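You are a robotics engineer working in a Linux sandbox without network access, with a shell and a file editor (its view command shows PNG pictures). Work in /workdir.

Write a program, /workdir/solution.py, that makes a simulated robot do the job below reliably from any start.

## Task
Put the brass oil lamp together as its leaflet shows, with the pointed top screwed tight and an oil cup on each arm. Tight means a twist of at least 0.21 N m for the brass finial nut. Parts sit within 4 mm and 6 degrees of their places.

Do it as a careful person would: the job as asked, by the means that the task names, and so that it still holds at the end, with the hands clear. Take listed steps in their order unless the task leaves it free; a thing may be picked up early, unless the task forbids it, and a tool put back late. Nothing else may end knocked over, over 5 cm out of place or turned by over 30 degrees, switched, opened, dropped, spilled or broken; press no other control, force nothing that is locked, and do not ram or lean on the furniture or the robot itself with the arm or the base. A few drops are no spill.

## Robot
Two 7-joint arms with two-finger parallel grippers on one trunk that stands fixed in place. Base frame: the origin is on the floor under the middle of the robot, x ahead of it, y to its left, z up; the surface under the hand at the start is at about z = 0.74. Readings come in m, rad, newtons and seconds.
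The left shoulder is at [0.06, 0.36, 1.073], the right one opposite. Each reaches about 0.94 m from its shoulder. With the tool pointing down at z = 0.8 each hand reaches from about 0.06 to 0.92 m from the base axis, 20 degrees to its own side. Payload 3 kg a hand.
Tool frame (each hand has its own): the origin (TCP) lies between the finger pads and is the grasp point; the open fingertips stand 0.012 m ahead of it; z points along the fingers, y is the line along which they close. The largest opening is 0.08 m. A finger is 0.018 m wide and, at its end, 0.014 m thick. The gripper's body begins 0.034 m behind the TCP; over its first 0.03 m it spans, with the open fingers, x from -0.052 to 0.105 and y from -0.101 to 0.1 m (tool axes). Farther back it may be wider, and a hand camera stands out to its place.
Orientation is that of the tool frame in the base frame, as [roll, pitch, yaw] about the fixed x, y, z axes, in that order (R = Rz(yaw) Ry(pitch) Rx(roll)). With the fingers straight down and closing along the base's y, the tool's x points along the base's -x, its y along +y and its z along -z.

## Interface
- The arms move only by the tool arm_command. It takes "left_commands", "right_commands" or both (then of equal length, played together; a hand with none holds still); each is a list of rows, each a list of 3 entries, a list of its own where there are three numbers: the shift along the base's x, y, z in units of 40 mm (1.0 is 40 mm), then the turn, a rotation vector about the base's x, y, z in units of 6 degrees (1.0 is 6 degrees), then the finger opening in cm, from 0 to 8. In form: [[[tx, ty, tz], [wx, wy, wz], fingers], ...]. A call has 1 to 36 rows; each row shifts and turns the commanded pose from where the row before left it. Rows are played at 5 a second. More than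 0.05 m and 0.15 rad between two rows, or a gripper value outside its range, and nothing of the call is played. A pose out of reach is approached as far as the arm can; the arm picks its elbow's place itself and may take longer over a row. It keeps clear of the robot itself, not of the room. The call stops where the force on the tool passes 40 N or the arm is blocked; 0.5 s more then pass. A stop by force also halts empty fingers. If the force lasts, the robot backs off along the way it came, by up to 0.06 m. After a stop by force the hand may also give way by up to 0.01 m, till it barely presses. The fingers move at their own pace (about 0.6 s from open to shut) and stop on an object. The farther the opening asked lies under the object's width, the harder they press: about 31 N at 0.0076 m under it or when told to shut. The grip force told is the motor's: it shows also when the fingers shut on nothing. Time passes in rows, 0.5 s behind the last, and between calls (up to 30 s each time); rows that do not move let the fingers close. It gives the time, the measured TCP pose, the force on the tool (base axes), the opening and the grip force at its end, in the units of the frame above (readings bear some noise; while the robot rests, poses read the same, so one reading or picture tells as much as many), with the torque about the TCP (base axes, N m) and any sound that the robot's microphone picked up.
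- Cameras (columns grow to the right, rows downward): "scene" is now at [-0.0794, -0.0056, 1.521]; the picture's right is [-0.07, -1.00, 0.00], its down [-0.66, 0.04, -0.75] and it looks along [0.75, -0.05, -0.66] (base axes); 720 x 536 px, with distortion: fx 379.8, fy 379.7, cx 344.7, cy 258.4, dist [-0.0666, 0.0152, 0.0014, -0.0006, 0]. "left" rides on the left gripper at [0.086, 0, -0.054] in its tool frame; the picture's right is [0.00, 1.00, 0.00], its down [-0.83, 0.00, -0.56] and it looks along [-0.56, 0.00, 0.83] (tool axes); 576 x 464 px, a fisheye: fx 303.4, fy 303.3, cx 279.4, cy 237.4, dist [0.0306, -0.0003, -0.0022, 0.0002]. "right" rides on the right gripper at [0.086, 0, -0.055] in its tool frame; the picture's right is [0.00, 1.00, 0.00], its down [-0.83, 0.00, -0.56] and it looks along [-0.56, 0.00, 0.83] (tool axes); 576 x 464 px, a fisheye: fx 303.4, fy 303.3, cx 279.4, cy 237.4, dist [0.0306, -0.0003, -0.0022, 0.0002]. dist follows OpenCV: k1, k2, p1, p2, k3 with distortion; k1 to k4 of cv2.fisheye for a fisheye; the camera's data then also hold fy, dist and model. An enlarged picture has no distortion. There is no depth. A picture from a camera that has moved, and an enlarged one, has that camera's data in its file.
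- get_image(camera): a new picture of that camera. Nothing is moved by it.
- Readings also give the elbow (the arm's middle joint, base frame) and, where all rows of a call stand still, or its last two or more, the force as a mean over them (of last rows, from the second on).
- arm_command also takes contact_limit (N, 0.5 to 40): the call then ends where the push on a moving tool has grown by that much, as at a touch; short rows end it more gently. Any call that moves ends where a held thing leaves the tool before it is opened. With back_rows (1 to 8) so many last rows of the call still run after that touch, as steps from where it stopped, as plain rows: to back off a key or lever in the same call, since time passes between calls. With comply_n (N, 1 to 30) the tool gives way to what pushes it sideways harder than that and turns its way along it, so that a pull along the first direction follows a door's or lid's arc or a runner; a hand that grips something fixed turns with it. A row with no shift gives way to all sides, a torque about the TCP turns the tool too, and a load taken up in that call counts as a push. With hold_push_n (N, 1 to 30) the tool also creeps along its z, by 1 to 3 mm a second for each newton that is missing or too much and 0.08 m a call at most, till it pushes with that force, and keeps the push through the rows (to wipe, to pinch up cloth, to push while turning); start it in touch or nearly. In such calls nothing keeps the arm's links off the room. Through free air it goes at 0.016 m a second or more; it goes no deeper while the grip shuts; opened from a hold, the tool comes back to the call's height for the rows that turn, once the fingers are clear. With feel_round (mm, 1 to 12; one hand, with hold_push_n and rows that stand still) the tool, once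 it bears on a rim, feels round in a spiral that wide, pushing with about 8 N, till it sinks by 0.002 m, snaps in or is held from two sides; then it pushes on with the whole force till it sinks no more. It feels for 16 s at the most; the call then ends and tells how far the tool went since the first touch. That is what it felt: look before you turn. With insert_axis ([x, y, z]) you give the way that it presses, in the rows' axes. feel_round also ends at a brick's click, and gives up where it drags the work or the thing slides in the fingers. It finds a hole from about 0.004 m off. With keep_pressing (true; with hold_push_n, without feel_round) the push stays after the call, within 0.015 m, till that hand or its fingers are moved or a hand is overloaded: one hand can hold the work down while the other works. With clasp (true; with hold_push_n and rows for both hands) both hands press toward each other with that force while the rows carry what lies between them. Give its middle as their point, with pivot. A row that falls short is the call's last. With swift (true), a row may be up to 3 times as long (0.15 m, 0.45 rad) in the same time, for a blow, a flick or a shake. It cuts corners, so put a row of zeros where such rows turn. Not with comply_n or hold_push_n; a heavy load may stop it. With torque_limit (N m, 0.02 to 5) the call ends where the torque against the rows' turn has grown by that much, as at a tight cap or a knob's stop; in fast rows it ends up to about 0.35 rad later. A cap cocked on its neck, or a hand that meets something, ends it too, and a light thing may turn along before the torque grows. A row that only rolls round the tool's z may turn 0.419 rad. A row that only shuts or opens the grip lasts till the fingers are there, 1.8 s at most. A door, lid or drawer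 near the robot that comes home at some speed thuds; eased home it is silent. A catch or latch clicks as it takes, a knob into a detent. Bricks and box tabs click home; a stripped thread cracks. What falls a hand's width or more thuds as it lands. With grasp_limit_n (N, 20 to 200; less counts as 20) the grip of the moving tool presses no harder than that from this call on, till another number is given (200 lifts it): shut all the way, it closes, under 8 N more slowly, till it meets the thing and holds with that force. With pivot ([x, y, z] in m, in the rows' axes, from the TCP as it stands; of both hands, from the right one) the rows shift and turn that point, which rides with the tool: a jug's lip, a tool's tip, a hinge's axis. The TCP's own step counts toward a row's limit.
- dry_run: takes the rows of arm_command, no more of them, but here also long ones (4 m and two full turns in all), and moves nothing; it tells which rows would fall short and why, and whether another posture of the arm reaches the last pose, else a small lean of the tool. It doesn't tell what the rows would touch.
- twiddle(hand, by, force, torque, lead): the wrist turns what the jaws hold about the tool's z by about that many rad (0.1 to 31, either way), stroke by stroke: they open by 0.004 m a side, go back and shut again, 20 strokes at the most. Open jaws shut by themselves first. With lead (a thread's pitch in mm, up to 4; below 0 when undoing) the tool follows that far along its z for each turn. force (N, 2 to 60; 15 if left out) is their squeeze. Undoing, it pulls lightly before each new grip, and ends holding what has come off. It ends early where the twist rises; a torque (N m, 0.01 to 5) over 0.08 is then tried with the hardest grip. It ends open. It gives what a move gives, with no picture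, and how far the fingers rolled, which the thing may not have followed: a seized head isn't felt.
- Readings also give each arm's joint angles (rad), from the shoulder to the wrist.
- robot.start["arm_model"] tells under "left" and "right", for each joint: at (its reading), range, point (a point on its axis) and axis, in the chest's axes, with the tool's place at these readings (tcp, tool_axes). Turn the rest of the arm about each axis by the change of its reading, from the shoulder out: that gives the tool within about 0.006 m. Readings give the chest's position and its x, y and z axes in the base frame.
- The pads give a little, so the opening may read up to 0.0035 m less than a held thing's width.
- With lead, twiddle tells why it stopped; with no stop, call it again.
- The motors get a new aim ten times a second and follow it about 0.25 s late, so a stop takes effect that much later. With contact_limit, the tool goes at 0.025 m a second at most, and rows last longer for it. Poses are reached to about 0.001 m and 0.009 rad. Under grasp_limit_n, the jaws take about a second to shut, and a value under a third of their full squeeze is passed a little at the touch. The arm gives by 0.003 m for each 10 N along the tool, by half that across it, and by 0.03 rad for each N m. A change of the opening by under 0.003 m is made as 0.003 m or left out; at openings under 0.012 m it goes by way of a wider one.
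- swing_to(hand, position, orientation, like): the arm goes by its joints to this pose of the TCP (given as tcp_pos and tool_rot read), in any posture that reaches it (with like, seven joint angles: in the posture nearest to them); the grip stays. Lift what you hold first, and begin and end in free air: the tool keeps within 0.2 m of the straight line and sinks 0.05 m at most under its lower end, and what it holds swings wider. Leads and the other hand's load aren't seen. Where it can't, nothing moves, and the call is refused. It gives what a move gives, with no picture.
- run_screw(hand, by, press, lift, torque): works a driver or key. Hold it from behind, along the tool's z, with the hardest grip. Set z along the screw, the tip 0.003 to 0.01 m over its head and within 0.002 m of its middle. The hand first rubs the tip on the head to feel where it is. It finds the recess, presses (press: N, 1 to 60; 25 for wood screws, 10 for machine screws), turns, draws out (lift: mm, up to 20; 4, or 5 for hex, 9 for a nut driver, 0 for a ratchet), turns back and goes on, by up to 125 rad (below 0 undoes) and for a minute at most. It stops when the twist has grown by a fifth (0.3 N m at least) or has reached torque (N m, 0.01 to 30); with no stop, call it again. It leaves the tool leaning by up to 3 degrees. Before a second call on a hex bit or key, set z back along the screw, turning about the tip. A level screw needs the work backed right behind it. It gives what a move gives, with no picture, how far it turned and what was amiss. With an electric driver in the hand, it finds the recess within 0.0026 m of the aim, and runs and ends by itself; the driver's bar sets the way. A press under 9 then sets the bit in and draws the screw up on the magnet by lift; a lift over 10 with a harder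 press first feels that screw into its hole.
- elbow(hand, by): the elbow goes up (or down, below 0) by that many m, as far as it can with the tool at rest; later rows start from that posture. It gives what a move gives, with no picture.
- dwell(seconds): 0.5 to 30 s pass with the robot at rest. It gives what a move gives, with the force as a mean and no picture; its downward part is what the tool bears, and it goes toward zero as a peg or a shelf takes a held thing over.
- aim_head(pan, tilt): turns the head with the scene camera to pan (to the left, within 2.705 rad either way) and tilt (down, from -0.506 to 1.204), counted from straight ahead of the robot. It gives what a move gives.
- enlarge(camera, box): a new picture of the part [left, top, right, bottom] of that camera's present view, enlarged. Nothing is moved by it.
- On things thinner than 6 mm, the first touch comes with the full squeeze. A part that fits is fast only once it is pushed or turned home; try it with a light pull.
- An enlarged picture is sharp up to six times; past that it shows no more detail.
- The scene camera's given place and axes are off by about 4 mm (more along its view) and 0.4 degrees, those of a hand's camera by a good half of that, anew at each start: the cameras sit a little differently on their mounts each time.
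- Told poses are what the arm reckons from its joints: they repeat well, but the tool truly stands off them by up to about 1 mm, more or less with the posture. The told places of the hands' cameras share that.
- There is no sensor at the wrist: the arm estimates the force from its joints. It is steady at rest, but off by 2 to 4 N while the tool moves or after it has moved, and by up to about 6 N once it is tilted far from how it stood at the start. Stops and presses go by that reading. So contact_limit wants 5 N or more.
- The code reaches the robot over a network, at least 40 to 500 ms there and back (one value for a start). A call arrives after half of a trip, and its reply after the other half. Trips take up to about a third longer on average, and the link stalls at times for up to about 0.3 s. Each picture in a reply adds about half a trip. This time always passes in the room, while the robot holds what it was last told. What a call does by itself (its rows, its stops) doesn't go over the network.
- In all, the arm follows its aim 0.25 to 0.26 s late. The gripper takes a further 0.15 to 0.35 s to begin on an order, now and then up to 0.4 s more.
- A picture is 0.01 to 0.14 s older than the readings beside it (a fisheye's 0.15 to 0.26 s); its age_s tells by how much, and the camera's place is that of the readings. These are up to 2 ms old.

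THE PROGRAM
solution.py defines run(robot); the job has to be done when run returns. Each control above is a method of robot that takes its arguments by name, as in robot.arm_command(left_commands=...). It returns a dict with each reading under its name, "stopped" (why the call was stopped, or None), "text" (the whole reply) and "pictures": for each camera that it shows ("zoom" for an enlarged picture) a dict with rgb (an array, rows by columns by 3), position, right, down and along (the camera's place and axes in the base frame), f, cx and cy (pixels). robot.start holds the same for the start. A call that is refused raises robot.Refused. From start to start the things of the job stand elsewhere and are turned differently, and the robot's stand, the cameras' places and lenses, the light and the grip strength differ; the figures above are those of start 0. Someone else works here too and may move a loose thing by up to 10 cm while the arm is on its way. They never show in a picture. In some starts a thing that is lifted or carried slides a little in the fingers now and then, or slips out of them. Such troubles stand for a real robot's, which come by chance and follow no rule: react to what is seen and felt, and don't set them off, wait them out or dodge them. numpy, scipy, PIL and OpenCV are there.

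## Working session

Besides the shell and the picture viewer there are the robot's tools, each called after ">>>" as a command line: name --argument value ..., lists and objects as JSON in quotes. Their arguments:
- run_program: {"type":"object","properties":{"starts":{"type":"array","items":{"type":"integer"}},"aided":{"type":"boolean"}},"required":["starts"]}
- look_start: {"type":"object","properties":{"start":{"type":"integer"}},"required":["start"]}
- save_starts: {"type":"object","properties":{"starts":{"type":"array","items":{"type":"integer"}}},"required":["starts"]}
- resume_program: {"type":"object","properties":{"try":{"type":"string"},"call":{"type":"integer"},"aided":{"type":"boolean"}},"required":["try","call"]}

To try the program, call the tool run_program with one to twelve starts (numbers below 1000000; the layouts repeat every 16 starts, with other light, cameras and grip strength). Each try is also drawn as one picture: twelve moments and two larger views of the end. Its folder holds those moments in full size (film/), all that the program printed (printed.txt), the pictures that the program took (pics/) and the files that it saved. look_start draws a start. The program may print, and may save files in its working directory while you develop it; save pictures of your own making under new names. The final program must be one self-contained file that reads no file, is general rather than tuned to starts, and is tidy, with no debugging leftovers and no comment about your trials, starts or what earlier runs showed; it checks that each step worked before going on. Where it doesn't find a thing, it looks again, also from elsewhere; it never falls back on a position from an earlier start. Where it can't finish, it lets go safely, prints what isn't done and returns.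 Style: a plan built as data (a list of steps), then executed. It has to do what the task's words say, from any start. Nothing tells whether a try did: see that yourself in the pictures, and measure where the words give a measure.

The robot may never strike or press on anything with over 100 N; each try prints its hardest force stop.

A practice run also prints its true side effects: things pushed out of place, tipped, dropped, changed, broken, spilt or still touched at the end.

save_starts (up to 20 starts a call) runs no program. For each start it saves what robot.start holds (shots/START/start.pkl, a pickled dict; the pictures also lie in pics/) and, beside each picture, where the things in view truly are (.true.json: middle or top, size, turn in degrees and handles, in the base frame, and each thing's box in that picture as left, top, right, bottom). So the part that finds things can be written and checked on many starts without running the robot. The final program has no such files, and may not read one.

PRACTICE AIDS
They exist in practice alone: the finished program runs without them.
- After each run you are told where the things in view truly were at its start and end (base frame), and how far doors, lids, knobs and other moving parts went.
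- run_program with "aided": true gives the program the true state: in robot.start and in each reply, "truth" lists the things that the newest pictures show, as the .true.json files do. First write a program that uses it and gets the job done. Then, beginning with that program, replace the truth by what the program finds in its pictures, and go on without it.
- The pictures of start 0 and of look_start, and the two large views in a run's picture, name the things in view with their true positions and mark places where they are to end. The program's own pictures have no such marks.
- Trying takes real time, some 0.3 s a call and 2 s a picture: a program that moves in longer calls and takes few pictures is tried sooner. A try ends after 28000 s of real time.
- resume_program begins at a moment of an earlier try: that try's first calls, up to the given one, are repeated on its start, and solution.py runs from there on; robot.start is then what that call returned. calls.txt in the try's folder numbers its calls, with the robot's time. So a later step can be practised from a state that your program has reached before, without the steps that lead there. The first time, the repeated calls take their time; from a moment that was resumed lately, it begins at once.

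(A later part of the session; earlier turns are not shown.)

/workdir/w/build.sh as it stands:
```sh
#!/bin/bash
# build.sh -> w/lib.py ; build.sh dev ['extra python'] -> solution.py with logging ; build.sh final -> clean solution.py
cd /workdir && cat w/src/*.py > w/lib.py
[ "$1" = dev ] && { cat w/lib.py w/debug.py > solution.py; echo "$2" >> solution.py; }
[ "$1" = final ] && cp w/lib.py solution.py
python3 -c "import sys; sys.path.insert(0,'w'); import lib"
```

```bash
cd /workdir/w && cat src/70_choices* src/60_room* src/90_plan*
```

```text
# ------------------------------------------------------------------ choosing grasps and places

YAWS = np.arange(0, 360, 15)[:, None] * DEG
GRASP_TILTS = np.r_[-48:33:8, 36] * DEG
PLACING_TILTS = np.arange(-24, 57, 8) * DEG
SIDE_TILT = 54 * DEG        # from this tilt on, the rod passes the hand by
DEEPEST = 32 * MM           # otherwise the pads go this far below the rod's tip at most
SPARE_OPENING = 20 * MM
HOVER = 13 * MM             # how far above the rod or a socket a part is lined up
WAIST = 114 * MM            # drawn at this height, the lamp slides and does not tip
WAIST_OPENING = 65 * MM


def in_hand(thing, tool):
    """A part's pose in the tool frame; of two like ends, the one toward the hand counts as its top."""
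    pose = inverse(tool) @ thing.pose
    upended = pose @ frame(Z * thing.kind.height, about(X, np.pi))
    return upended if thing.kind.reversible and pose[2, 2] > 0 else pose


@dataclass
class Grasp:
    hand: Hand
    thing: Thing
    stance: np.ndarray
    opening: float
    cost: float

    @property
    def upright_tilt(self):
        return upright_tilt(in_hand(self.thing, tool_at(self.stance)))


def cheapest(stances, costs, purpose):
    if not np.isfinite(costs).any():
        raise Setback(f"the hand finds no stance to {purpose}")
    return stances.reshape(-1, 5)[np.argmin(costs)]


def rated(hand, room, thing, stances, opening, extra=0):
    """Those of some stances at which the open hand can come down round a part, as grasps."""
    obstacles = room.obstacles(thing, keep=lambda points: thing.shape.distance(points) > 4 * MM)
    costs = hand.cost([stances, backed_off(stances)], obstacles, opening).max(0) + extra
    fingers, surface = hand_shape(opening), thing.shape.surface
    return [Grasp(hand, thing, stance, opening, cost)
            for stance, cost in zip(stances.reshape(-1, 5), costs.ravel())
            if np.isfinite(cost) and fingers.distance(carry(inverse(tool_at(stance)), surface)).min() > -MM]


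def grasps(hand, room, thing):
    """The ways in which a hand can take a part across its axis."""
    kind, axis = thing.kind, thing.pose[:3, 2]
    height, width = (kind.grip_z, kind.width) if axis[2] > 0.75 else (kind.lying_grip_z, 2 * kind.radius)
    yaws, tilts = YAWS, GRASP_TILTS
    if kind.symmetry:
        yaws = np.arctan2(thing.pose[1, 0], thing.pose[0, 0]) + np.arange(0, 360, 36)[:, None] * DEG
    elif abs(axis[2]) < 0.95:
        yaws = np.arctan2(axis[1], axis[0]) + np.array([[0], [np.pi]])
        tilts = np.arange(-48, 41, 3) * DEG
    point = carry(thing.pose, Z * height)
    point[2] = max(point[2], TABLE_Z + max(15 * MM, height * thing.upright))
    if kind is COLLAR and thing.upright:
        # On its taper only the pads' lowest corners bear, so these go abreast of the axis.
        lead = (kind.grip_z - kind.bearing_z) * np.sin(45 * DEG - tilts) * (tilts > 20 * DEG)
        point = point + lead[:, None] * spun(X, yaws)
    return rated(hand, room, thing, stances_at(point, yaws, tilts), width + SPARE_OPENING)


def fingertip_grasps(hand, room, thing):
    """Ways to pinch a far part, or to set the shut fingers on a wide one's near edge, so as to
    draw it to where it can be taken properly."""
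    kind, bearing = thing.kind, hand.bearing(thing.middle)
    point, way, opening = thing.middle, -spun(X, bearing), min(2 * kind.radius + 0.035, 0.075)
    height, short = max(15 * MM, kind.grip_z * thing.upright), np.arange(0, 19, 2)[:, None, None] * MM
    if 2 * kind.radius > opening:
        edge = min(thing.shape.surface, key=hand.distance)
        point, way, opening, height = edge + 12 * MM * unit(thing.middle - edge), Z, 0.0, 15 * MM
    stances = stances_at(np.r_[point[:2], TABLE_Z + height] + short[..., None] * way,
                         bearing + YAWS[::2], np.array([-46, -24, 0, 16, 30, 34, 38]) * DEG)
    return rated(hand, room, thing, stances, opening, short / (2 * MM))


def hindrance(hand, thing, places):
    """By how much a lamp at these places would stand in the way of a hand that takes a part."""
    distance, back = hand.distance(thing.middle), -spun(X, hand.bearing(thing.middle))[:2]
    offsets = (places - thing.middle)[..., :2]
    under_arm = np.clip(offsets @ back, 0, 0.25 * ramp(distance, 0.72, 0.85))[..., None] * back
    needed = 0.1 + thing.kind.radius * 0.7 + 0.05 * ramp(distance, 0.76, 0.86)
    return np.maximum(needed - length(offsets - under_arm), 0) + 2 * max(distance - 0.87, 0)


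def needs_swivel(kind):
    return kind in SEATS and SEATS[kind][2, 3] + kind.grip_z < ROD.height - DEEPEST - 0.02


def descents(hand, room, kind, yaws):
    """Side stances that bring a part down the rod to its seat or short of it, and their costs."""
    short = np.array([0, 4, 9, 16, 25, 40, 60])[:, None, None] * MM
    stances = stances_at(carry(room.lamp.part(kind).pose, Z * kind.grip_z) + short[..., None] * Z,
                         yaws, SIDE_TILT)
    obstacles = room.obstacles(keep=lambda points: length((points - room.lamp.place)[:, :2]) > 0.035)
    costs = hand.cost([stances, backed_off(stances)], obstacles, kind.width + SPARE_OPENING).max(0)
    return stances, costs + np.sqrt(short / MM)


def rod_places(hand, room, kind, tilts):
    """The stances from which a part can be put onto the rod, by yaw and tilt, and their costs."""
    lamp, opening = room.lamp, kind.width + SPARE_OPENING
    above = stances_at(lamp.tip + Z * (HOVER + kind.grip_z), YAWS, tilts)
    obstacles = room.obstacles(keep=lambda points: length((points - lamp.place)[:, :2]) > 0.035)
    costs = hand.cost([above, at_height(above, lamp.tip[2] - 0.02)], obstacles, opening).max(0)
    if needs_swivel(kind):
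        costs += descents(hand, room, kind, YAWS)[1].min(0) + np.abs(tilts - 36 * DEG) / (7 * DEG)
        costs = np.where(tilts > -DEG, costs, np.inf)
    else:
        costs += np.abs(tilts - (8 if kind is FINIAL else 16) * DEG) / (20 * DEG)
    return above, np.where(tilts < 46 * DEG, costs, np.inf)


def socket_places(hand, room, kind, tilts):
    """The stances from which a cup can be put into a free socket, and their costs."""
    stances, costs = [], []
    for socket in set(range(len(SOCKETS))) - room.lamp.cups:
        seat = room.lamp.cup(socket).pose[:3, 3]
        seated = stances_at(seat + Z * kind.grip_z, YAWS, tilts)
        obstacles = room.obstacles(keep=lambda points: (length(points - seat) > 0.05)
                                   | (points[:, 2] > seat[2] + 0.015))
        stances.append(moved(seated, Z * (HOVER + 11 * MM)))
        at_work, withdrawn, coming = hand.cost([seated, backed_off(seated), backed_off(stances[-1], 0.02)],
                                               obstacles, kind.width + 0.012)
        # Sockets far from both shoulders come first: cups beside them would leave no room to lean.
        can_wait = 8 * ramp(hand.distance(seat * [[1, 1, 1], [1, -1, 1]]).min(), 0.79, 0.77)
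        costs.append(np.maximum(at_work, coming) + np.minimum(withdrawn, 12) / 3 + can_wait)
    return np.array(stances), np.array(costs)


def lamp_grips(hand, room, shift):
    """Side stances in which a hand can draw the lamp over the table, and their costs."""
    stances = stances_at(room.lamp.place + Z * WAIST, YAWS, np.array([60, 66, 72, -72]) * DEG)
    ends = moved(stances, shift)
    taking = hand.cost([stances, backed_off(stances)], room.obstacles(), WAIST_OPENING)
    drawing = hand.cost([moved(stances, shift / 2), ends, backed_off(ends)],
                        room.obstacles(lamp=False), WAIST_OPENING)
    return stances, taking.max(0) + drawing.max(0)


def table_places(hand, room, taker):
    """Stances that put the held part down for a taker, as upright as can be, and their costs."""
    held = hand.held
    space = room.elbow_room(room.spots) - held.kind.radius
    unease = (8 * ramp(space, 0.09, 0.01) ** 2 + 30 * np.maximum(hand.distance(room.spots) - 0.68, 0)
              + 80 * np.maximum(taker.distance(room.spots) - 0.74, 0)
              + 8 * length(room.spots[:, :2] - [0.64, 0]) + 2 * room.near_lamp(room.spots)
              + 3 * room.brink(room.spots))
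    chosen = np.argsort(unease)[:72:12]

    tilts = np.arange(-51, 43, 3) * DEG
    tilts[np.abs(tilts - upright_tilt(held.pose)) < 1.5 * DEG] = upright_tilt(held.pose)
    tools = tool_at(stances_at(np.zeros(3), YAWS[::2], tilts))
    axes = (tools @ held.pose)[..., :3, 2]
    lean = np.arccos(np.clip(axes[..., 2], -1, 1))
    # A part that cannot be stood up at once is laid down with its top toward the robot.
    attitude = np.where(lean < 30 * DEG, lean / (4 * DEG),
                        np.where(np.abs(lean - 103 * DEG) < 4 * DEG, 24 + 4 * axes[..., 0], np.inf))
    height = np.maximum(-carry(tools, held.shape.surface)[..., 2].min(-1), 15 * MM)
    usable = np.isfinite(attitude)
    stances = stances_at(room.spots[chosen, None, None] + height[..., None] * Z, YAWS[::2], tilts)
    stances = stances[:, usable]
    costs = hand.cost([stances, backed_off(stances), moved(stances, Z * 0.04)], room.obstacles(),
                      hand.gap + 2 * SPARE_OPENING, hand.load).max(0)
    return stances, costs + attitude[usable] + unease[chosen, None]


# ------------------------------------------------------------------ what is known of the room

STACK = [FOOT, COLLAR, DISH, VASE, BEAD, BRACKET, REEL, FINIAL]
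SEATS = {kind: frame(Z * sum(below.height for below in STACK[:level]))
         for level, kind in enumerate(STACK)}
SOCKETS = SEATS[BRACKET] @ SPOKES @ frame([ARM_LENGTH, 0, MM])
THREAD_LENGTH = 7 * MM      # how far above its seat the finial rests before it is screwed


class Lamp:
    """The lamp as far as it is built. Its pose turns with the bracket."""

    def __init__(self, pose):
        self.pose, self.stack, self.cups = pose, [FOOT], set()
        self.settled = self.tight = False
        self.finial_rise = THREAD_LENGTH

    @property
    def place(self):
        return self.pose[:3, 3]

    @property
    def tip(self):
        return self.place + Z * ROD.height

    def part(self, kind):
        return Thing(kind, shifted(self.pose @ SEATS[kind], Z * self.finial_rise * (kind is FINIAL)))

    def cup(self, socket):
        return Thing(CUP, self.pose @ SOCKETS[socket])

    @property
    def things(self):
        return [self.part(kind) for kind in self.stack] + [self.cup(socket) for socket in self.cups]

    def sight(self, view, reach=0.13):
        """Correct the lamp's pose by a picture; returns whether the lamp was found in it."""
        shape = combined(self.things).placed(inverse(self.pose))
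        armed = BRACKET in self.stack

        def fitted(pose, yaws):
            return max((fit(view, shape, pose @ frame(axes=about(Z, yaw * DEG)),
                            (5, 5, 0, 0, 0, 8 * armed)) for yaw in yaws), key=lambda match: match[1])

        pose, support = fitted(self.pose, [0])
        if support < 0.42:
            base = combined(self.things[:STACK.index(BRACKET)]).placed(inverse(self.pose))
            found, _ = slide_into_place(view, materials(view)["brass"], base, self.pose, reach)
            yaws = range(0, 360 if 0 < len(self.cups) < 5 else 72, 12) if armed else [0]
            pose, support = max((pose, support), fitted(found, yaws), key=lambda match: match[1])
        if support > 0.35:
            self.pose = pose
        return support > 0.35

    def evidence(self, view, thing):
        """How clearly a picture shows a part sitting in its place on the lamp, from 0 to 1."""
        cover = combined(other for other in self.things if length(other.middle - thing.middle) > 0.01)
        pose, support = max((fit(view, thing.kind, thing.pose @ frame(axes=about(Z, yaw * DEG)),
                                 (3, 3, 2, 0, 0, 8 * (thing.kind.symmetry > 0)), cover, reach=4 * MM)
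                             for yaw in (range(0, 72, 12) if thing.kind.symmetry else [0])),
                            key=lambda match: match[1])
        return support if abs(pose[2, 3] - thing.pose[2, 3]) < 3.5 * MM else 0.0

    def review(self, view):
        """Bring the list of fitted parts in line with a picture of the whole lamp."""
        for kind in STACK[len(self.stack):len(self.stack) + 1]:
            if self.evidence(view, self.part(kind)) > 0.5:
                self.stack.append(kind)
        if self.stack[-1] is FINIAL and not self.tight:
            if self.evidence(view, self.part(FINIAL)) < 0.3:
                self.finial_rise = THREAD_LENGTH - self.finial_rise
            if self.evidence(view, self.part(FINIAL)) < 0.3:
                self.stack, self.finial_rise = self.stack[:-1], THREAD_LENGTH
        for socket in range(len(SOCKETS) * self.tight):
            evidence = self.evidence(view, self.cup(socket))
            if evidence > 0.5:
                self.cups.add(socket)
            elif evidence < 0.25:
                self.cups.discard(socket)


class Room:
    """The lamp, the loose parts and the furniture, as they were last seen."""

    def __init__(self):
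        self.lamp, self.loose = None, []
        self.spots, self.fixed = np.zeros((0, 3)), np.zeros((0, 3))

    @property
    def built(self):
        return self.lamp.things if self.lamp else []

    @property
    def top(self):
        return combined(self.built).surface[:, 2].max(initial=TABLE_Z + ROD.height)

    def near_lamp(self, points):
        return length(points[..., :2] - (self.lamp.place[:2] if self.lamp else np.inf)) < 0.2

    def obstacles(self, without=None, lamp=True, keep=None):
        """Points on everything, less one loose part, less the lamp, or only those a test keeps."""
        things = [thing for thing in self.loose if thing is not without] + self.built * lamp
        points = np.vstack([self.fixed, combined(things).surface])
        return cKDTree(points if keep is None else points[keep(points)])

    def brink(self, points):
        """From 0 to 1 and more: how likely a thing dropped at these points is to leave the table."""
        edges = ConvexHull(self.spots[:, :2]).equations
        return np.maximum(1 + np.max(points[..., :2] @ edges[:, :2].T + edges[:, 2], -1) / 0.18, 0)

    def elbow_room(self, points, **selection):
        """How far places on the table are from the nearest obstacle or the table's edge."""
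        around = grid(np.arange(0.2, 1.25, 0.0125), np.arange(-0.75, 0.75, 0.0125))
        off_limits = around[cKDTree(self.spots[:, :2]).query(around)[0] > 0.01]
        blocked = np.vstack([off_limits, self.obstacles(**selection).data[:, :2]])
        return cKDTree(blocked).query(points[..., :2])[0]

    def update(self, view, area=within_work_area, wanted=None):
        """Take note of the parts that a picture shows, and forget those that are gone from it."""
        found, masks = detect(view, self.built, area, wanted), materials(view)

        def replaced(old):
            return any(length(new.middle - old.middle) < 0.028 for new in found)

        def gone(old):
            return sample(masks["table"], view.project(old.shape.surface)[None]).mean() > 0.8

        for old in self.loose:
            if area(old.middle) and not replaced(old):
                again = find_again(view, masks, old)
                if old.kind is wanted and not (again and again.as_laid_out):
                    again = pick_out(view, masks, wanted, old.middle, combined(self.built + found)) or again
                if again and not replaced(again):
                    found.append(again)
        feet = [thing for thing in found if thing.kind is FOOT]
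        if feet and not self.lamp:
            self.lamp = Lamp(max(feet, key=lambda foot: foot.support).pose)
        found = [thing for thing in found if thing.kind is not FOOT]
        self.loose = found + [old for old in self.loose if not replaced(old) and not gone(old)]
        return found

    def misfit(self, views):
        """The shift that makes the known parts agree with nearer pictures of them."""
        shifts = [np.zeros(3)]
        for view in views:
            masks = materials(view)
            for thing in self.loose + self.built:
                seen = length(thing.middle - view.eye) < 0.55 and find_again(view, masks, thing)
                if seen:
                    shifts.append((seen.middle - thing.middle) * [1, 1, 0])
        return np.median(shifts, 0)

    def shift(self, by):
        self.spots, self.fixed = self.spots + by, self.fixed + by
        for thing in self.loose + [self.lamp] * bool(self.lamp):
            thing.pose = shifted(thing.pose, by)


# ------------------------------------------------------------------ the plan

@dataclass(frozen=True)
class Step:
    goal: str
    action: Callable[[Workshop], None]
    done: Callable[[Workshop], bool]


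def on_lamp(test):
    return lambda shop: shop.room.lamp is not None and test(shop.room.lamp)


def threading(kind):
    return Step(f"put the {kind.name} on the rod", lambda shop: shop.thread(kind),
                on_lamp(lambda lamp: kind in lamp.stack))


def fitting_cup(number):
    return Step(f"put oil cup {number} on its arm", Workshop.fit_cup,
                on_lamp(lambda lamp: len(lamp.cups) >= number))


PLAN = [
    Step("find the lamp's foot", Workshop.find_foot, on_lamp(lambda lamp: True)),
    threading(COLLAR),
    threading(DISH),
    threading(VASE),
    threading(BEAD),
    Step("draw the lamp within easy reach", Workshop.place_lamp,
         on_lamp(lambda lamp: lamp.settled or BRACKET in lamp.stack)),
    threading(BRACKET),
    threading(REEL),
    threading(FINIAL),
    Step("screw the finial tight", Workshop.screw_tight, on_lamp(lambda lamp: lamp.tight)),
    *(fitting_cup(number) for number in range(1, len(SOCKETS) + 1)),
    Step("stand back and check the lamp", Workshop.inspect, lambda shop: shop.inspected),
]
TRIES_PER_STEP = 6


def run(robot):
    shop, tries, unsure = Workshop(robot), Counter(), False
    while pending := [step for step in PLAN if not step.done(shop)]:
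        step = pending[0]
        if tries[step] >= TRIES_PER_STEP:
            break
        try:
            if unsure:
                shop.stand_back()
                shop.survey()
                unsure = False
            else:
                print(f"Next: {step.goal}.")
                tries[step] += 1
                step.action(shop)
        except Setback as setback:
            print(f"Setback: {setback}.")
            tries[step] += unsure
            unsure = True
    if pending:
        with suppress(Setback):
            shop.stand_back()
        print("Not done: " + "; ".join(step.goal for step in pending) + ".")
    else:
        print("The lamp is assembled.")
```

```bash
cd /workdir/w && cat src/40_arm.py src/50_hand.py
```

```text
# ------------------------------------------------------------------ stances and the arm's model
#
# A stance is (x, y, z, yaw, tilt): the point midway between the pads, with the fingers closing
# along a level line. Tilted, they point toward yaw and the camera hangs under the hand.

PAD = Z * 3 * MM


def stances_at(point, yaw, tilt):
    point = np.asarray(point, float)
    return np.stack(np.broadcast_arrays(point[..., 0], point[..., 1], point[..., 2], yaw, tilt), -1)


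def tool_at(stance):
    axes = about(Z, stance[..., 3]) @ about(Y, -stance[..., 4]) @ np.diag([-1, 1, -1])
    return frame(stance[..., :3] - axes @ PAD, axes)


def moved(stance, by):
    return stances_at(stance[..., :3] + by, stance[..., 3], stance[..., 4])


def at_height(stance, z):
    return moved(stance, np.asarray(z - stance[..., 2])[..., None] * Z)


def backed_off(stance, distance=0.065):
    return moved(stance, -distance * tool_at(stance)[..., :3, 2])


def bringing(tool_point, target, yaw, tilt):
    """The stances that bring a point of the tool frame to a target."""
    stance = stances_at(target, yaw, tilt)
    return moved(stance, tool_at(stance)[..., :3, :3] @ (PAD - tool_point))


def upright_tilt(held):
    """The tilt at which a part with this pose in the tool frame stands upright."""
    return np.arctan2(-held[..., 0, 2], -held[..., 2, 2])


def subdivide(path, pace, descent):
    """A path's stances in steps of at most pace, and of at most descent downward."""
    steps = [path[:1]]
    for start, leg in zip(path, np.diff(path, axis=0)):
        count = np.ceil(max(length(leg[:3]) / pace, -leg[2] / descent, length(leg[3:]) / (3.3 * pace)))
        steps.append(start + np.outer(np.arange(1, count + 1) / max(count, 1), leg))
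    return np.vstack(steps)


class Arm:
    """The kinematics of one arm, in the base frame."""

    LINK_RADII = np.array([0.05, 0.05, 0.05, 0.06, 0.055, 0.06, 0.06, 0.07, 0.08])

    def __init__(self, model, chest):
        self.home, self.limits = np.array(model["at"]), np.array(model["range"])
        self.points, self.axes = carry(chest, model["point"]), model["axis"] @ chest[:3, :3].T
        self.home_tool = chest @ frame(model["tcp"], rot(rotvec(np.transpose(model["tool_axes"]))))
        self.shoulder, elbow, wrist = self.points[[1, 3, 5]]
        self.span = length(elbow - self.shoulder) + length(wrist - elbow)
        self.stretched = self.home[3] - length(between(elbow - self.shoulder, wrist - elbow))
        self.inward = -np.sign(self.shoulder[1])
        self.mid_yaw = (np.arctan2(-self.home_tool[0, 1], self.home_tool[1, 1]) - self.bearing(self.home_tool[:3, 3])
                        + self.axes[6, 2] * (self.limits[6].mean() - self.home[6]))

    def bearing(self, point):
        return np.arctan2(point[..., 1] - self.shoulder[1], point[..., 0] - self.shoulder[0])

    def distance(self, point):
        return length(point[..., :2] - self.shoulder[:2])

    def unwound(self, stance):
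        """The same stance, with its yaw counted as the wrist has to turn for it."""
        middle = self.bearing(stance) + self.mid_yaw
        return stances_at(stance, middle + wrap(stance[..., 3] - middle), stance[..., 4])

    def stance_of(self, tool):
        return self.unwound(stances_at(carry(tool, PAD), np.arctan2(-tool[0, 1], tool[1, 1]),
                                       np.arctan2(-tool[2, 0], -tool[2, 2])))

    def forward(self, joints):
        """The tool's poses, and the points and axes of the joints, for rows of joint angles."""
        pose, points, axes = frame(np.zeros((len(joints), 3))), [], []
        for point, axis, angle in zip(self.points, self.axes, (joints - self.home).T):
            points.append(carry(pose, point))
            axes.append(pose[:, :3, :3] @ axis)
            turn = about(axis, angle)
            pose = pose @ frame(point - turn @ point, turn)
        return pose @ self.home_tool, np.stack(points, 1), np.stack(axes, 1)

    def solve(self, stances):
        """Joint angles with the elbow up for each stance, and whether they reach it."""
        start, stances = self.stance_of(self.home_tool), self.unwound(stances)
        joints = np.tile(self.home, (len(stances), 1))
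        for turn in range(1, 29):
            if turn <= 12:
                goal = tool_at(start + (stances - start) * turn / 12)
            tool, points, axes = self.forward(joints)
            error = np.c_[goal[:, :3, 3] - tool[:, :3, 3],
                          0.15 * np.cross(tool[:, :3, :3], goal[:, :3, :3], axis=1).sum(2)]
            slopes = np.dstack([np.cross(axes, tool[:, None, :3, 3] - points), 0.3 * axes])
            wish = -joints * [0, 0, 0.4, 0, 0, 0, 0] * (turn < 20)
            rest = error - np.einsum("njk,nj->nk", slopes, wish)
            step = wish + (slopes @ np.linalg.solve(slopes.swapaxes(1, 2) @ slopes + 3e-4 * np.eye(6),
                                                    rest[..., None]))[..., 0]
            step /= np.maximum(1, np.abs(step).max(1, keepdims=True) / 0.4)
            joints = np.clip(joints + step, *self.limits.T)
            joints[:, 3] = np.maximum(joints[:, 3], self.stretched + 0.08)
        return joints, length(error) < 0.7 * MM

    def posture(self, stances):
        """How strained the arm is at each stance (infinite out of reach), and its links' spheres."""
        joints, reached = self.solve(stances)
        tool, points, axes = self.forward(joints)
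        elbow, wrist = points[:, 3], points[:, 5]
        leeway = np.abs(joints[..., None] - self.limits).min(2)
        strain = (2 * np.sum(ramp(leeway, 0.4, 0) ** 2, 1) + ramp(np.abs(joints[:, 4]), 0.3, 1.5)
                  + 3 * ramp(length(wrist - self.shoulder), self.span - 0.04, self.span) ** 2
                  + 0.3 * (joints[:, 6] - self.limits[6].mean() / 2) ** 2)
        spheres = ([carry(tool, Z * z) for z in (-0.14, -0.2, -0.26)]
                   + [wrist, wrist + 0.075 * self.inward * axes[:, 5]]
                   + [wrist + (elbow - wrist) * share for share in (0.2, 0.45, 0.7, 1)])
        return np.where(reached & (leeway.min(1) > 0.04), strain, np.inf), np.stack(spheres, 1)

    def assess(self, stances, obstacles, gap, load=Shape([])):
        """For stances in any array shape: the strain, and the room left round arm, hand and load."""
        flat, hand = stances.reshape(-1, 5), hand_shape(gap)
        strain, spheres = self.posture(flat)
        tools, carried = tool_at(flat), load.surface
        room = np.minimum(obstacles.query(spheres)[0], spheres[..., 2] - TABLE_Z) - self.LINK_RADII
        room = np.minimum(room.min(1) - 0.01, 0.04)
        for index in np.flatnonzero(np.isfinite(strain) & (room > 0)):
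            near = obstacles.data[obstacles.query_ball_point(carry(tools[index], Z * -0.06), 0.15)]
            room[index] = hand.distance(carry(inverse(tools[index]), near)).min(initial=room[index])
            beside_load = obstacles.query(carry(tools[index], carried), distance_upper_bound=0.04)[0]
            room[index] = beside_load.min(initial=room[index])
        heights = carry(tools, hand.surface)[..., 2] - TABLE_Z
        needed = np.where(hand.surface[:, 2] > -0.03, 1.5 * MM, 5 * MM)
        strain[np.any(heights < needed, 1)] = np.inf
        return strain.reshape(stances.shape[:-1]), room.reshape(stances.shape[:-1])

    def cost(self, stances, obstacles, gap, load=Shape([])):
        """How awkward each stance is; infinite where it is out of reach or too tight."""
        strain, room = self.assess(np.asarray(stances), obstacles, gap, load)
        return np.where(room > 5 * MM, strain + 6 * ramp(room, 0.03, 0) ** 2, np.inf)


# ------------------------------------------------------------------ the robot

BRISK, GENTLE, FEELING, CREEPING = 0.036, 0.012, 0.0045, 0.0025     # metres a row


class Link:
    """The robot's controls and its latest readings."""

    def __init__(self, robot):
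        self.robot, self.readings = robot, dict(robot.start)

    def __call__(self, control, **arguments):
        try:
            reply = getattr(self.robot, control)(**arguments)
        except self.robot.Refused as refusal:
            raise Setback(f"{control} was refused: {refusal}") from refusal
        self.readings.update(reply)
        return reply


class Camera:
    """One of the robot's cameras; its colour cast is learnt from the table."""

    def __init__(self, link, name):
        self.link, self.name = link, name
        self.colour = View.of(link.robot.start["pictures"][name]).table_colour()

    def develop(self, picture):
        view = View.of(picture)
        if self.colour is None:
            self.colour = view.table_colour()
        return view.balance(90 * TABLE_COLOUR if self.colour is None else self.colour)

    def look(self):
        return self.develop(self.link("get_image", camera=self.name)["pictures"][self.name])


class Head(Camera):
    def __init__(self, link):
        super().__init__(link, "scene")
        self.offset = np.zeros(3)       # what makes it agree with the hands' cameras

    def develop(self, picture):
        view = super().develop(picture)
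        view.camera = shifted(view.camera, self.offset)
        return view

    def overview(self):
        self.link("aim_head", pan=-0.05, tilt=0.78)
        return self.look()

    def close_up(self, overview, points):
        pixels = np.clip(overview.project(points), 0, overview.size - 1)
        box = [int(bound) for bound in (*pixels.min(0), *pixels.max(0))]
        return self.develop(self.link("enlarge", camera=self.name, box=box)["pictures"]["zoom"])


class Hand(Arm, Camera):
    """An arm with its gripper and camera."""

    def __init__(self, link, side):
        start = link.robot.start
        Arm.__init__(self, start["arm_model"][side],
                     frame(start["chest position"], rot(rotvec(np.transpose(start["chest axes"])))))
        Camera.__init__(self, link, side)
        self.opening = 0.08
        self.held = None                # the part in the fingers, posed in the tool frame
        self.mount = mount_error(View.of(start["pictures"][side]), self.tool, self.gap)
        self.first_view = self.develop(start["pictures"][side])
        self.berth = np.array([0.36, -0.56 * self.inward, 1.08, -30 * DEG * self.inward, 0])

    def reading(self, name):
        return np.asarray(self.link.readings[f"{self.name}_{name}"])

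    @property
    def tool(self):
        return frame(self.reading("tcp_pos"),
                     Rotation.from_euler("xyz", self.reading("tool_rot")).as_matrix())

    @property
    def stance(self):
        return self.stance_of(self.tool)

    @property
    def gap(self):
        return float(self.reading("finger_gap"))

    @property
    def load(self):
        return self.held.shape if self.held else Shape([])

    def develop(self, picture):
        view = super().develop(picture)
        view.camera = shifted(view.camera, self.tool[:3, :3] @ self.mount)
        view.cover = hand_shape(self.gap).placed(self.tool)
        return view

    def play(self, shifts, turns, **options):
        """Send rows to the arm; returns why it stopped, or None."""
        rows = [[(shift / 0.04).tolist(), (turn / (6 * DEG)).tolist(), float(100 * self.opening)]
                for shift, turn in zip(shifts, turns)]
        stopped = None
        while rows and not stopped:
            stopped = self.link("arm_command", **{f"{self.name}_commands": rows[:36]},
                                **options)["stopped"]
            rows = rows[36:]
            if self.held and (self.gap < 3 * MM or "left the tool" in (stopped or "")):
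                lost, self.held = self.held, None
                raise Setback(f"the {lost.kind.name} slipped out of the fingers")
        return stopped

    def rest(self, rows=3):
        self.play(np.zeros((rows, 3)), np.zeros((rows, 3)))

    def shut(self):
        self.opening = 0.0
        self.rest()

    def open(self, opening):
        self.held, self.opening = None, min(opening, 0.08)
        self.rest(2)

    def follow(self, stances, pace, **limits):
        """Go through stances in straight lines; returns why the arm stopped, or None."""
        path = subdivide(self.unwound(np.array([self.stance, *stances])), pace, min(pace, GENTLE))
        if len(path) > 2 and pace >= GENTLE:
            path = np.vstack([path[0], path[:2].T @ [0.7, 0.3], path[1:-1],
                              path[-2:].T @ [0.3, 0.7], path[-1]])
        poses = tool_at(np.vstack([path, path[-1]]))
        poses[0] = self.tool
        return self.play(np.diff(poses[:, :3, 3], axis=0),
                         rotvec(poses[1:, :3, :3] @ poses[:-1, :3, :3].swapaxes(1, 2)), **limits)

    def short_of(self, stance):
        return length(self.stance[:3] - stance[:3])

    def move(self, *stances, pace=GENTLE, slop=5 * MM):
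        """Go through stances in free air, and see that the hand arrives."""
        stopped = self.follow(stances, pace)
        if not stopped and slop / 3 < self.short_of(stances[-1]) < 0.03:
            stopped = self.follow(stances[-1:], FEELING)
        if stopped:
            raise Setback(f"the {self.name} arm was stopped: {stopped}")
        if self.short_of(stances[-1]) > slop:
            raise Setback(f"the {self.name} hand fell short of its place")

    def feel(self, *stances, force=10, pace=FEELING):
        """Move slowly; returns whether the move ended at a touch."""
        return bool(self.follow(stances, pace, contact_limit=force))

    @property
    def twist(self):
        """How far the upper arm has drifted round from its usual posture."""
        return abs(self.reading("joint angles")[2] - self.solve(self.stance[None])[0][0, 2])

    def untwist(self):
        """Take the usual posture again; the hand needs free air all round for this."""
        if self.twist > 0.15:
            self.link("swing_to", hand=self.name, position=self.reading("tcp_pos").tolist(),
                      orientation=self.reading("tool_rot").tolist(),
                      like=self.solve(self.stance[None])[0][0].tolist())

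    def raise_elbow(self):
        """Bring a sagging elbow back up to where the arm's model has it."""
        usual = self.forward(self.solve(self.stance[None])[0])[1][0, 3]
        drift = usual - self.reading("elbow")
        if length(drift) > 0.04 and drift[2] > 4 * MM:
            self.link("elbow", hand=self.name, by=float(drift[2]) + 0.01)

    def routes(self, goal, clear_z):
        """Ways to a stance: straight, or by two stances that are raised and drawn in."""
        start, goal = self.stance, self.unwound(goal)
        ways = [np.array([start, goal])]
        for top, draw_in in grid([max(start[2], goal[2]), clear_z, clear_z + 0.06],
                                 [0, 0.06, 0.16] + [-0.06] * bool(self.held)):
            for first_z, early, late, last_z in ((top, 0, 0, top), (start[2], 0, 0.4, top),
                                                 (top, 0.4, 0, goal[2]), (start[2], 0, 0, top),
                                                 (start[2], 0.3, 0.55, top)):
                vias = np.array([at_height(start + early * (goal - start), max(first_z, start[2])),
                                 at_height(goal + late * (start - goal), max(last_z, goal[2]))])
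                vias = moved(vias, draw_in * unit((self.shoulder - vias[:, :3]) * [1, 1, 0]))
                ways.append(np.vstack([start, vias, goal]))
        return ways

    def travel(self, goal, room):
        """Go to a stance by a short way that keeps clear of everything."""
        obstacles, clear_z = room.obstacles(), room.top + (0.085 if self.held else 0.06)

        def effort(way):
            steps = subdivide(way, 0.02, 0.02)
            by_the_lamp = room.near_lamp(steps) & (steps[:, 2] < clear_z - 0.02)
            hazard = room.brink(steps) @ (steps[:, 2] - TABLE_Z) if self.held else 0
            return length(np.diff(way[:, :3], axis=0)).sum() + 0.015 * by_the_lamp.sum() + 0.3 * hazard

        best, best_room = None, -0.012
        for way in sorted(self.routes(goal, clear_z), key=effort):
            steps = subdivide(way, 0.02, 0.02)
            strain, space = self.assess(steps, obstacles, max(self.gap, self.opening), self.load)
            along = np.arange(len(steps)) * 4 * MM
            wanted = np.minimum(0.025, np.minimum(space[0] + along, space[-1] + along[::-1]))
            if np.isfinite(strain[2:-1]).all() and np.min(space - wanted) > best_room:
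                best, best_room = way, np.min(space - wanted)
                if best_room > -4 * MM:
                    break
        if best is None:
            raise Setback(f"the {self.name} hand has no free way")
        self.raise_elbow()
        self.move(*best[1:], pace=BRISK, slop=0.012)
        self.raise_elbow()

    def see_load(self, view):
        """Measure how the held part sits in the fingers; a change needs clear evidence."""
        kind, pose, tool = self.held.kind, self.tool @ self.held.pose, self.tool
        grip, axis = carry(tool, PAD), pose[:3, 2]
        forward = unit(np.cross(tool[:3, 1], axis))
        axes = frame(grip, np.c_[forward, np.cross(axis, forward), axis])

        def fitted(lean, slide, spin, slack):
            turn = about(tool[:3, 1], lean * DEG) @ about(axis, spin * DEG)
            guess = shifted(turned(pose, turn, grip), slide * MM * unit(tool[:3, 2] - Z))
            slack = (*slack, 10 * (kind.symmetry > 0))
            return Thing(kind, *fit(view, kind, guess, slack, axes=axes, reach=3 * MM, creases=0.5))

        def merit(thing):
            lean = length(between(axis, thing.pose[:3, 2]))
            slide = length(thing.middle - carry(pose, kind.middle))
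            return thing.support - 0.025 * np.sqrt(lean / DEG) - 0.005 * slide / MM

        best = fitted(0, 0, 0, (0.4, 1, 1, 0.13, 0.4))
        for lean, slide, spin in grid([0, -10, 10, -22, 22], [0, 5, 10, -4, 15],
                                      [0, -12, 12] if kind.symmetry else [0]):
            best = max(best, fitted(lean, slide, spin, (4, 1.5, 4, 3, 8)), key=merit)
            if best.support > (0.52 if kind.symmetry else 0.66):
                break
        if best.support < 0.3:
            raise Setback(f"the {kind.name} is not in the fingers as it should be")
        self.held = Thing(kind, inverse(tool) @ best.pose, best.support)
```

```bash
cd /workdir/w && sed -n '/^def detect/,$p' src/30_vision.py; cat ed.py lg.sh dv.py rs.sh; ls /workdir /workdir/*/ | head -80
```

```text
def detect(view, known, area, wanted):
    """The parts on the table within an area, the known aside; a wanted kind is looked for harder."""
    masks, ground = materials(view), view.ground(TABLE_Z + 15 * MM)
    metal = np.uint8((masks["brass"] + masks["copper"] > 0.6) & view.table_top(masks))
    metal = cv2.morphologyEx(metal, cv2.MORPH_CLOSE, np.ones((3, 3)))
    girth = cv2.distanceTransform(metal, cv2.DIST_L2, 5) * view.pixel_size(ground) * area(ground)
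    for thing in known:
        girth[view.silhouette(thing.shape)] = 0
    found = []
    while girth.max() > 5.5 * MM:
        seed = np.unravel_index(girth.argmax(), girth.shape)
        spot, size = ground[seed], girth[seed]
        apart = length(ground - spot) - size
        girth[apart < 10 * MM] = 0
        if masks["table"][apart < 40 * MM].mean() < 0.15:
            continue
        metal = max(("brass", "copper"), key=lambda name: masks[name][apart < 0].sum())
        kinds = [kind for kind in KINDS if kind.metal == metal and kind.radius + 8 * MM > size]
        cover = combined(thing for thing in known + found if length(thing.middle - spot) < 0.3)
        thing = identify(view, masks, [*spot[:2], TABLE_Z], kinds, cover)
        sure = thing and (thing.as_laid_out if thing.kind is wanted else thing.support > 0.55)
        if wanted in kinds and not sure:
            thing = pick_out(view, masks, wanted, spot, cover) or thing
        if thing:
            inside = view.silhouette(thing.shape)
            around = view.silhouette(thing.shape, 12 * MM) & ~inside
            girth[inside] = 0
            whole = view.shows(view.project(thing.shape.surface)).mean() > 0.85
            if whole and (masks["table"] + masks["warm"])[around].mean() > 0.5:
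                found.append(thing)
    return found


def furniture(view, things):
    """The spots where nothing fixed stands on the table, and points on what does stand there."""
    masks = materials(view)
    top = view.table_top(masks)
    other = (masks["table"] < 0.5) & ~view.silhouette(combined(things), 8 * MM)
    spots = grid(np.arange(0.25, 1.2, 0.0125), np.arange(-0.7, 0.7, 0.0125), [TABLE_Z])
    spots = spots[within_work_area(spots)]

    def covers(mask, points):
        solid = cv2.morphologyEx(np.float32(mask), cv2.MORPH_OPEN, np.ones((5, 5)))
        return sample(solid, view.project(points)) > 0.5

    # What is wooden lies flat; what is pale is taken to be as tall as the picture allows.
    taken = covers(other & top, spots[None])[0]
    columns = spots + np.arange(0, 0.3, 0.02)[:, None, None] * Z
    tall = np.logical_and.accumulate(covers(masks["table"] < 0.5, columns))
    tall &= covers(other & top & (masks["warm"] < 0.5), spots[None])
    inner = cKDTree(spots[~tall[0]]).query(spots)[0] > 0.02
    return (spots[covers(top, spots[None])[0] & ~taken],
            np.vstack([spots[taken & ~inner] + 14 * MM * Z, columns[tall & ~inner]]))

import glob
def sub(name, old, new, count=1):
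    f=glob.glob(f'/workdir/w/src/{name}*.py')[0] if name[0].isdigit() else name
    s=open(f).read()
    assert s.count(old)>=1, ('missing', old[:60])
    assert count==0 or s.count(old)==count, ('count', s.count(old), old[:60])
    open(f,'w').write(s.replace(old,new))
def between_(name, start, end, new):
    f=glob.glob(f'/workdir/w/src/{name}*.py')[0]
    s=open(f).read(); i=s.index(start); j=s.index(end,i+1) if end else len(s)
    open(f,'w').write(s[:i]+new+s[j:])
#!/bin/bash
# lg.sh RUN pattern before after
grep -v "   stopped: stopped in row .* changed by" /workdir/runs/$1/log.txt | grep -E -B${3:-3} -A${4:-0} "$2" | sed 's/  */ /g' | cut -c1-${5:-165}
import sys,os,pickle,glob; sys.path.insert(0,'/workdir/w')
from lib import *
from mont import mont
def tool(st,h): return frame(st[h+'_tcp_pos'],Rotation.from_euler('xyz',st[h+'_tool_rot']).as_matrix())
def load(r): return pickle.load(open(glob.glob('/workdir/runs/'+r+'/p.pkl')[0],'rb'))
def starts(): return [(i,pickle.load(open(f'/workdir/shots/{i}/start.pkl','rb'))) for i in sorted(os.listdir('/workdir/shots'),key=int)]
NAMES={'foot':FOOT,'collar':COLLAR,'dish':DISH,'vase':VASE,'bead':BEAD,'bracket':BRACKET,'reel':REEL,'finial':FINIAL,'oil cup':CUP}
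def kind_of(n):
    for k,v in NAMES.items():
        if k in n: return v
def dots(im,uv,col,s=1,o=(0,0),r=1):
    for u in uv: cv2.circle(im,tuple(np.int32(np.round(((u-o+.5)*s-.5)*16))),r*16,col,-1,cv2.LINE_AA,4)
def true_thing(t):
    k=kind_of(t['name'])
    if k is None: return
    R=about(Z,t['yaw']*DEG)@about(Y,t['tilt']*DEG)
    c=np.array(t['centre']); mid=Z*.119 if k is FOOT else Z*.015 if k is CUP else k.middle
    return Thing(k,frame(c-R@mid,R))
def handview(p,err,tc):
    h=p['cam']; st=p['state']; v=View.of(p); T=tool(st,h)
    v.camera=shifted(v.camera,T[:3,:3]@err); v.cover=hand_shape(st[h+'_finger_gap']).placed(T)
    c=v.table_colour(); v.balance(tc if c is None else tc*c.sum()/tc.sum()); return v,T
def calib(i):
    s=pickle.load(open(f'/workdir/shots/{i}/start.pkl','rb'))
    return {h:(mount_error(View.of(s['pictures'][h]),tool(s,h),s[h+'_finger_gap']),View.of(s['pictures'][h]).table_colour()) for h in ('left','right')}
def overlay(v,rgb,shape,pose,cover=Shape([]),W=460):
    pts,out,ol=visible_edges(v,shape.placed(pose),cover,min(4*v.pixel_size(pose[:3,3]),.003)); uv=v.project(pts)
    if len(uv)==0: return rgb
    lo=np.maximum(uv.min(0)-10,0).astype(int); hi=(uv.max(0)+10).astype(int); s=min(W/(hi-lo)[0],W*.77/(hi-lo)[1])
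    im=cv2.resize(rgb[lo[1]:hi[1],lo[0]:hi[0]],None,fx=s,fy=s,interpolation=cv2.INTER_CUBIC)
    dots(im,uv[ol],(255,0,0),s,lo); dots(im,uv[~ol],(0,255,0),s,lo); return im
def judge(found,truth,v,tol=.015):
    T=[t for t in map(true_thing,truth) if t]; out=[]; sup=[]
    for f in found:
        m=[t for t in T if t.kind is f.kind and length(t.middle-f.middle)<tol and abs(t.pose[2,2]-f.pose[2,2])<.2]
        if m: T.remove(m[0]); sup.append(round(f.support,2))
        else: out.append(f'FALSE {f.kind.name} {f.middle.round(2)} z{f.pose[2,2]:.1f} {f.support:.2f}')
    for t in T:
        S=t.shape.surface
        if v.shows(v.project(S)).mean()>.95 and v.cover.blocks(S,v.eye).mean()<.2: out.append(f'MISS {t.kind.name} {t.middle.round(2)} d{length(t.middle-v.eye):.2f}')
    return len(sup),min(sup,default=0),out
K={k.name:k for k in KINDS}
class Run:
    def __init__(s,name):
        s.P=load(name); st=s.start=pickle.load(open(f'/workdir/runs/{name}/start.pkl','rb'))
        s.C={h:(mount_error(View.of(st['pictures'][h]),tool(st,h),st[h+'_finger_gap']),View.of(st['pictures'][h]).table_colour()) for h in ('left','right')}
        s.sc=View.of(st['pictures']['scene']).table_colour()
    def view(s,i):
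        p=s.P[i]; v=View.of(p); h=p['cam']
        if h=='scene': v.camera=shifted(v.camera,p['offset']); return v.balance(s.sc)
        T=tool(p['state'],h); v.camera=shifted(v.camera,T[:3,:3]@s.C[h][0]); v.cover=hand_shape(p['state'][h+'_finger_gap']).placed(T); return v.balance(s.C[h][1])
    def room(s,i):
        p=s.P[i]; r=Room()
        if p['lamp']:
            L=r.lamp=Lamp(p['lamp'][0]); L.stack=[K[n] for n in p['lamp'][1]]; L.cups,L.finial_rise,L.tight=p['lamp'][2:]
        r.loose=[Thing(K[n],a,b) for n,a,b in p['loose']]; r.spots,r.fixed=p['room']; return r
    def truth(s,i): return [t for t in map(true_thing,s.P[i]['state']['truth']) if t]
#!/bin/bash
# rs.sh RUN PIC NSTEPS [extra]: dev build that resumes and runs so many pending steps
cd /workdir/w; ./build.sh dev "TRIES_PER_STEP=3; RESUME=('$1',$2)
_i3=Workshop.__init__
def _i4(s,r):
    _i3(s,r); PLAN[:]=[p for p in PLAN if not p.done(s)][:$3]
Workshop.__init__=_i4
$4"
/workdir:
pics
runs
shots
solution.py
start0
w

/workdir/pics/:

/workdir/runs/:
002_start0
004_start0
005_start4
006_start12
007_start0
007_start12
008_start0
009_start0
010_start0
011_start0
012_start1003
012_start17
012_start18
012_start28
012_start4
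012_start7
013_start0
014_start0
015_start1
015_start12
015_start2
015_start7
015_start9
016_start2
017_start1
017_start102
017_start104
017_start105
017_start107
017_start110
017_start12
017_start98
018_start98
019_start107
020_start107
021_start1
022_start1
023_start1
024_start10
024_start104
024_start105
024_start107
024_start110
024_start13
024_start15
024_start3
024_start4
024_start5
025_start107
026_start10
026_start105
026_start200
026_start201
026_start203
026_start6
027_start10
027_start105
027_start200
027_start203
027_start206

/workdir/shots/:
0
1
10
1002
1003
11
12
```

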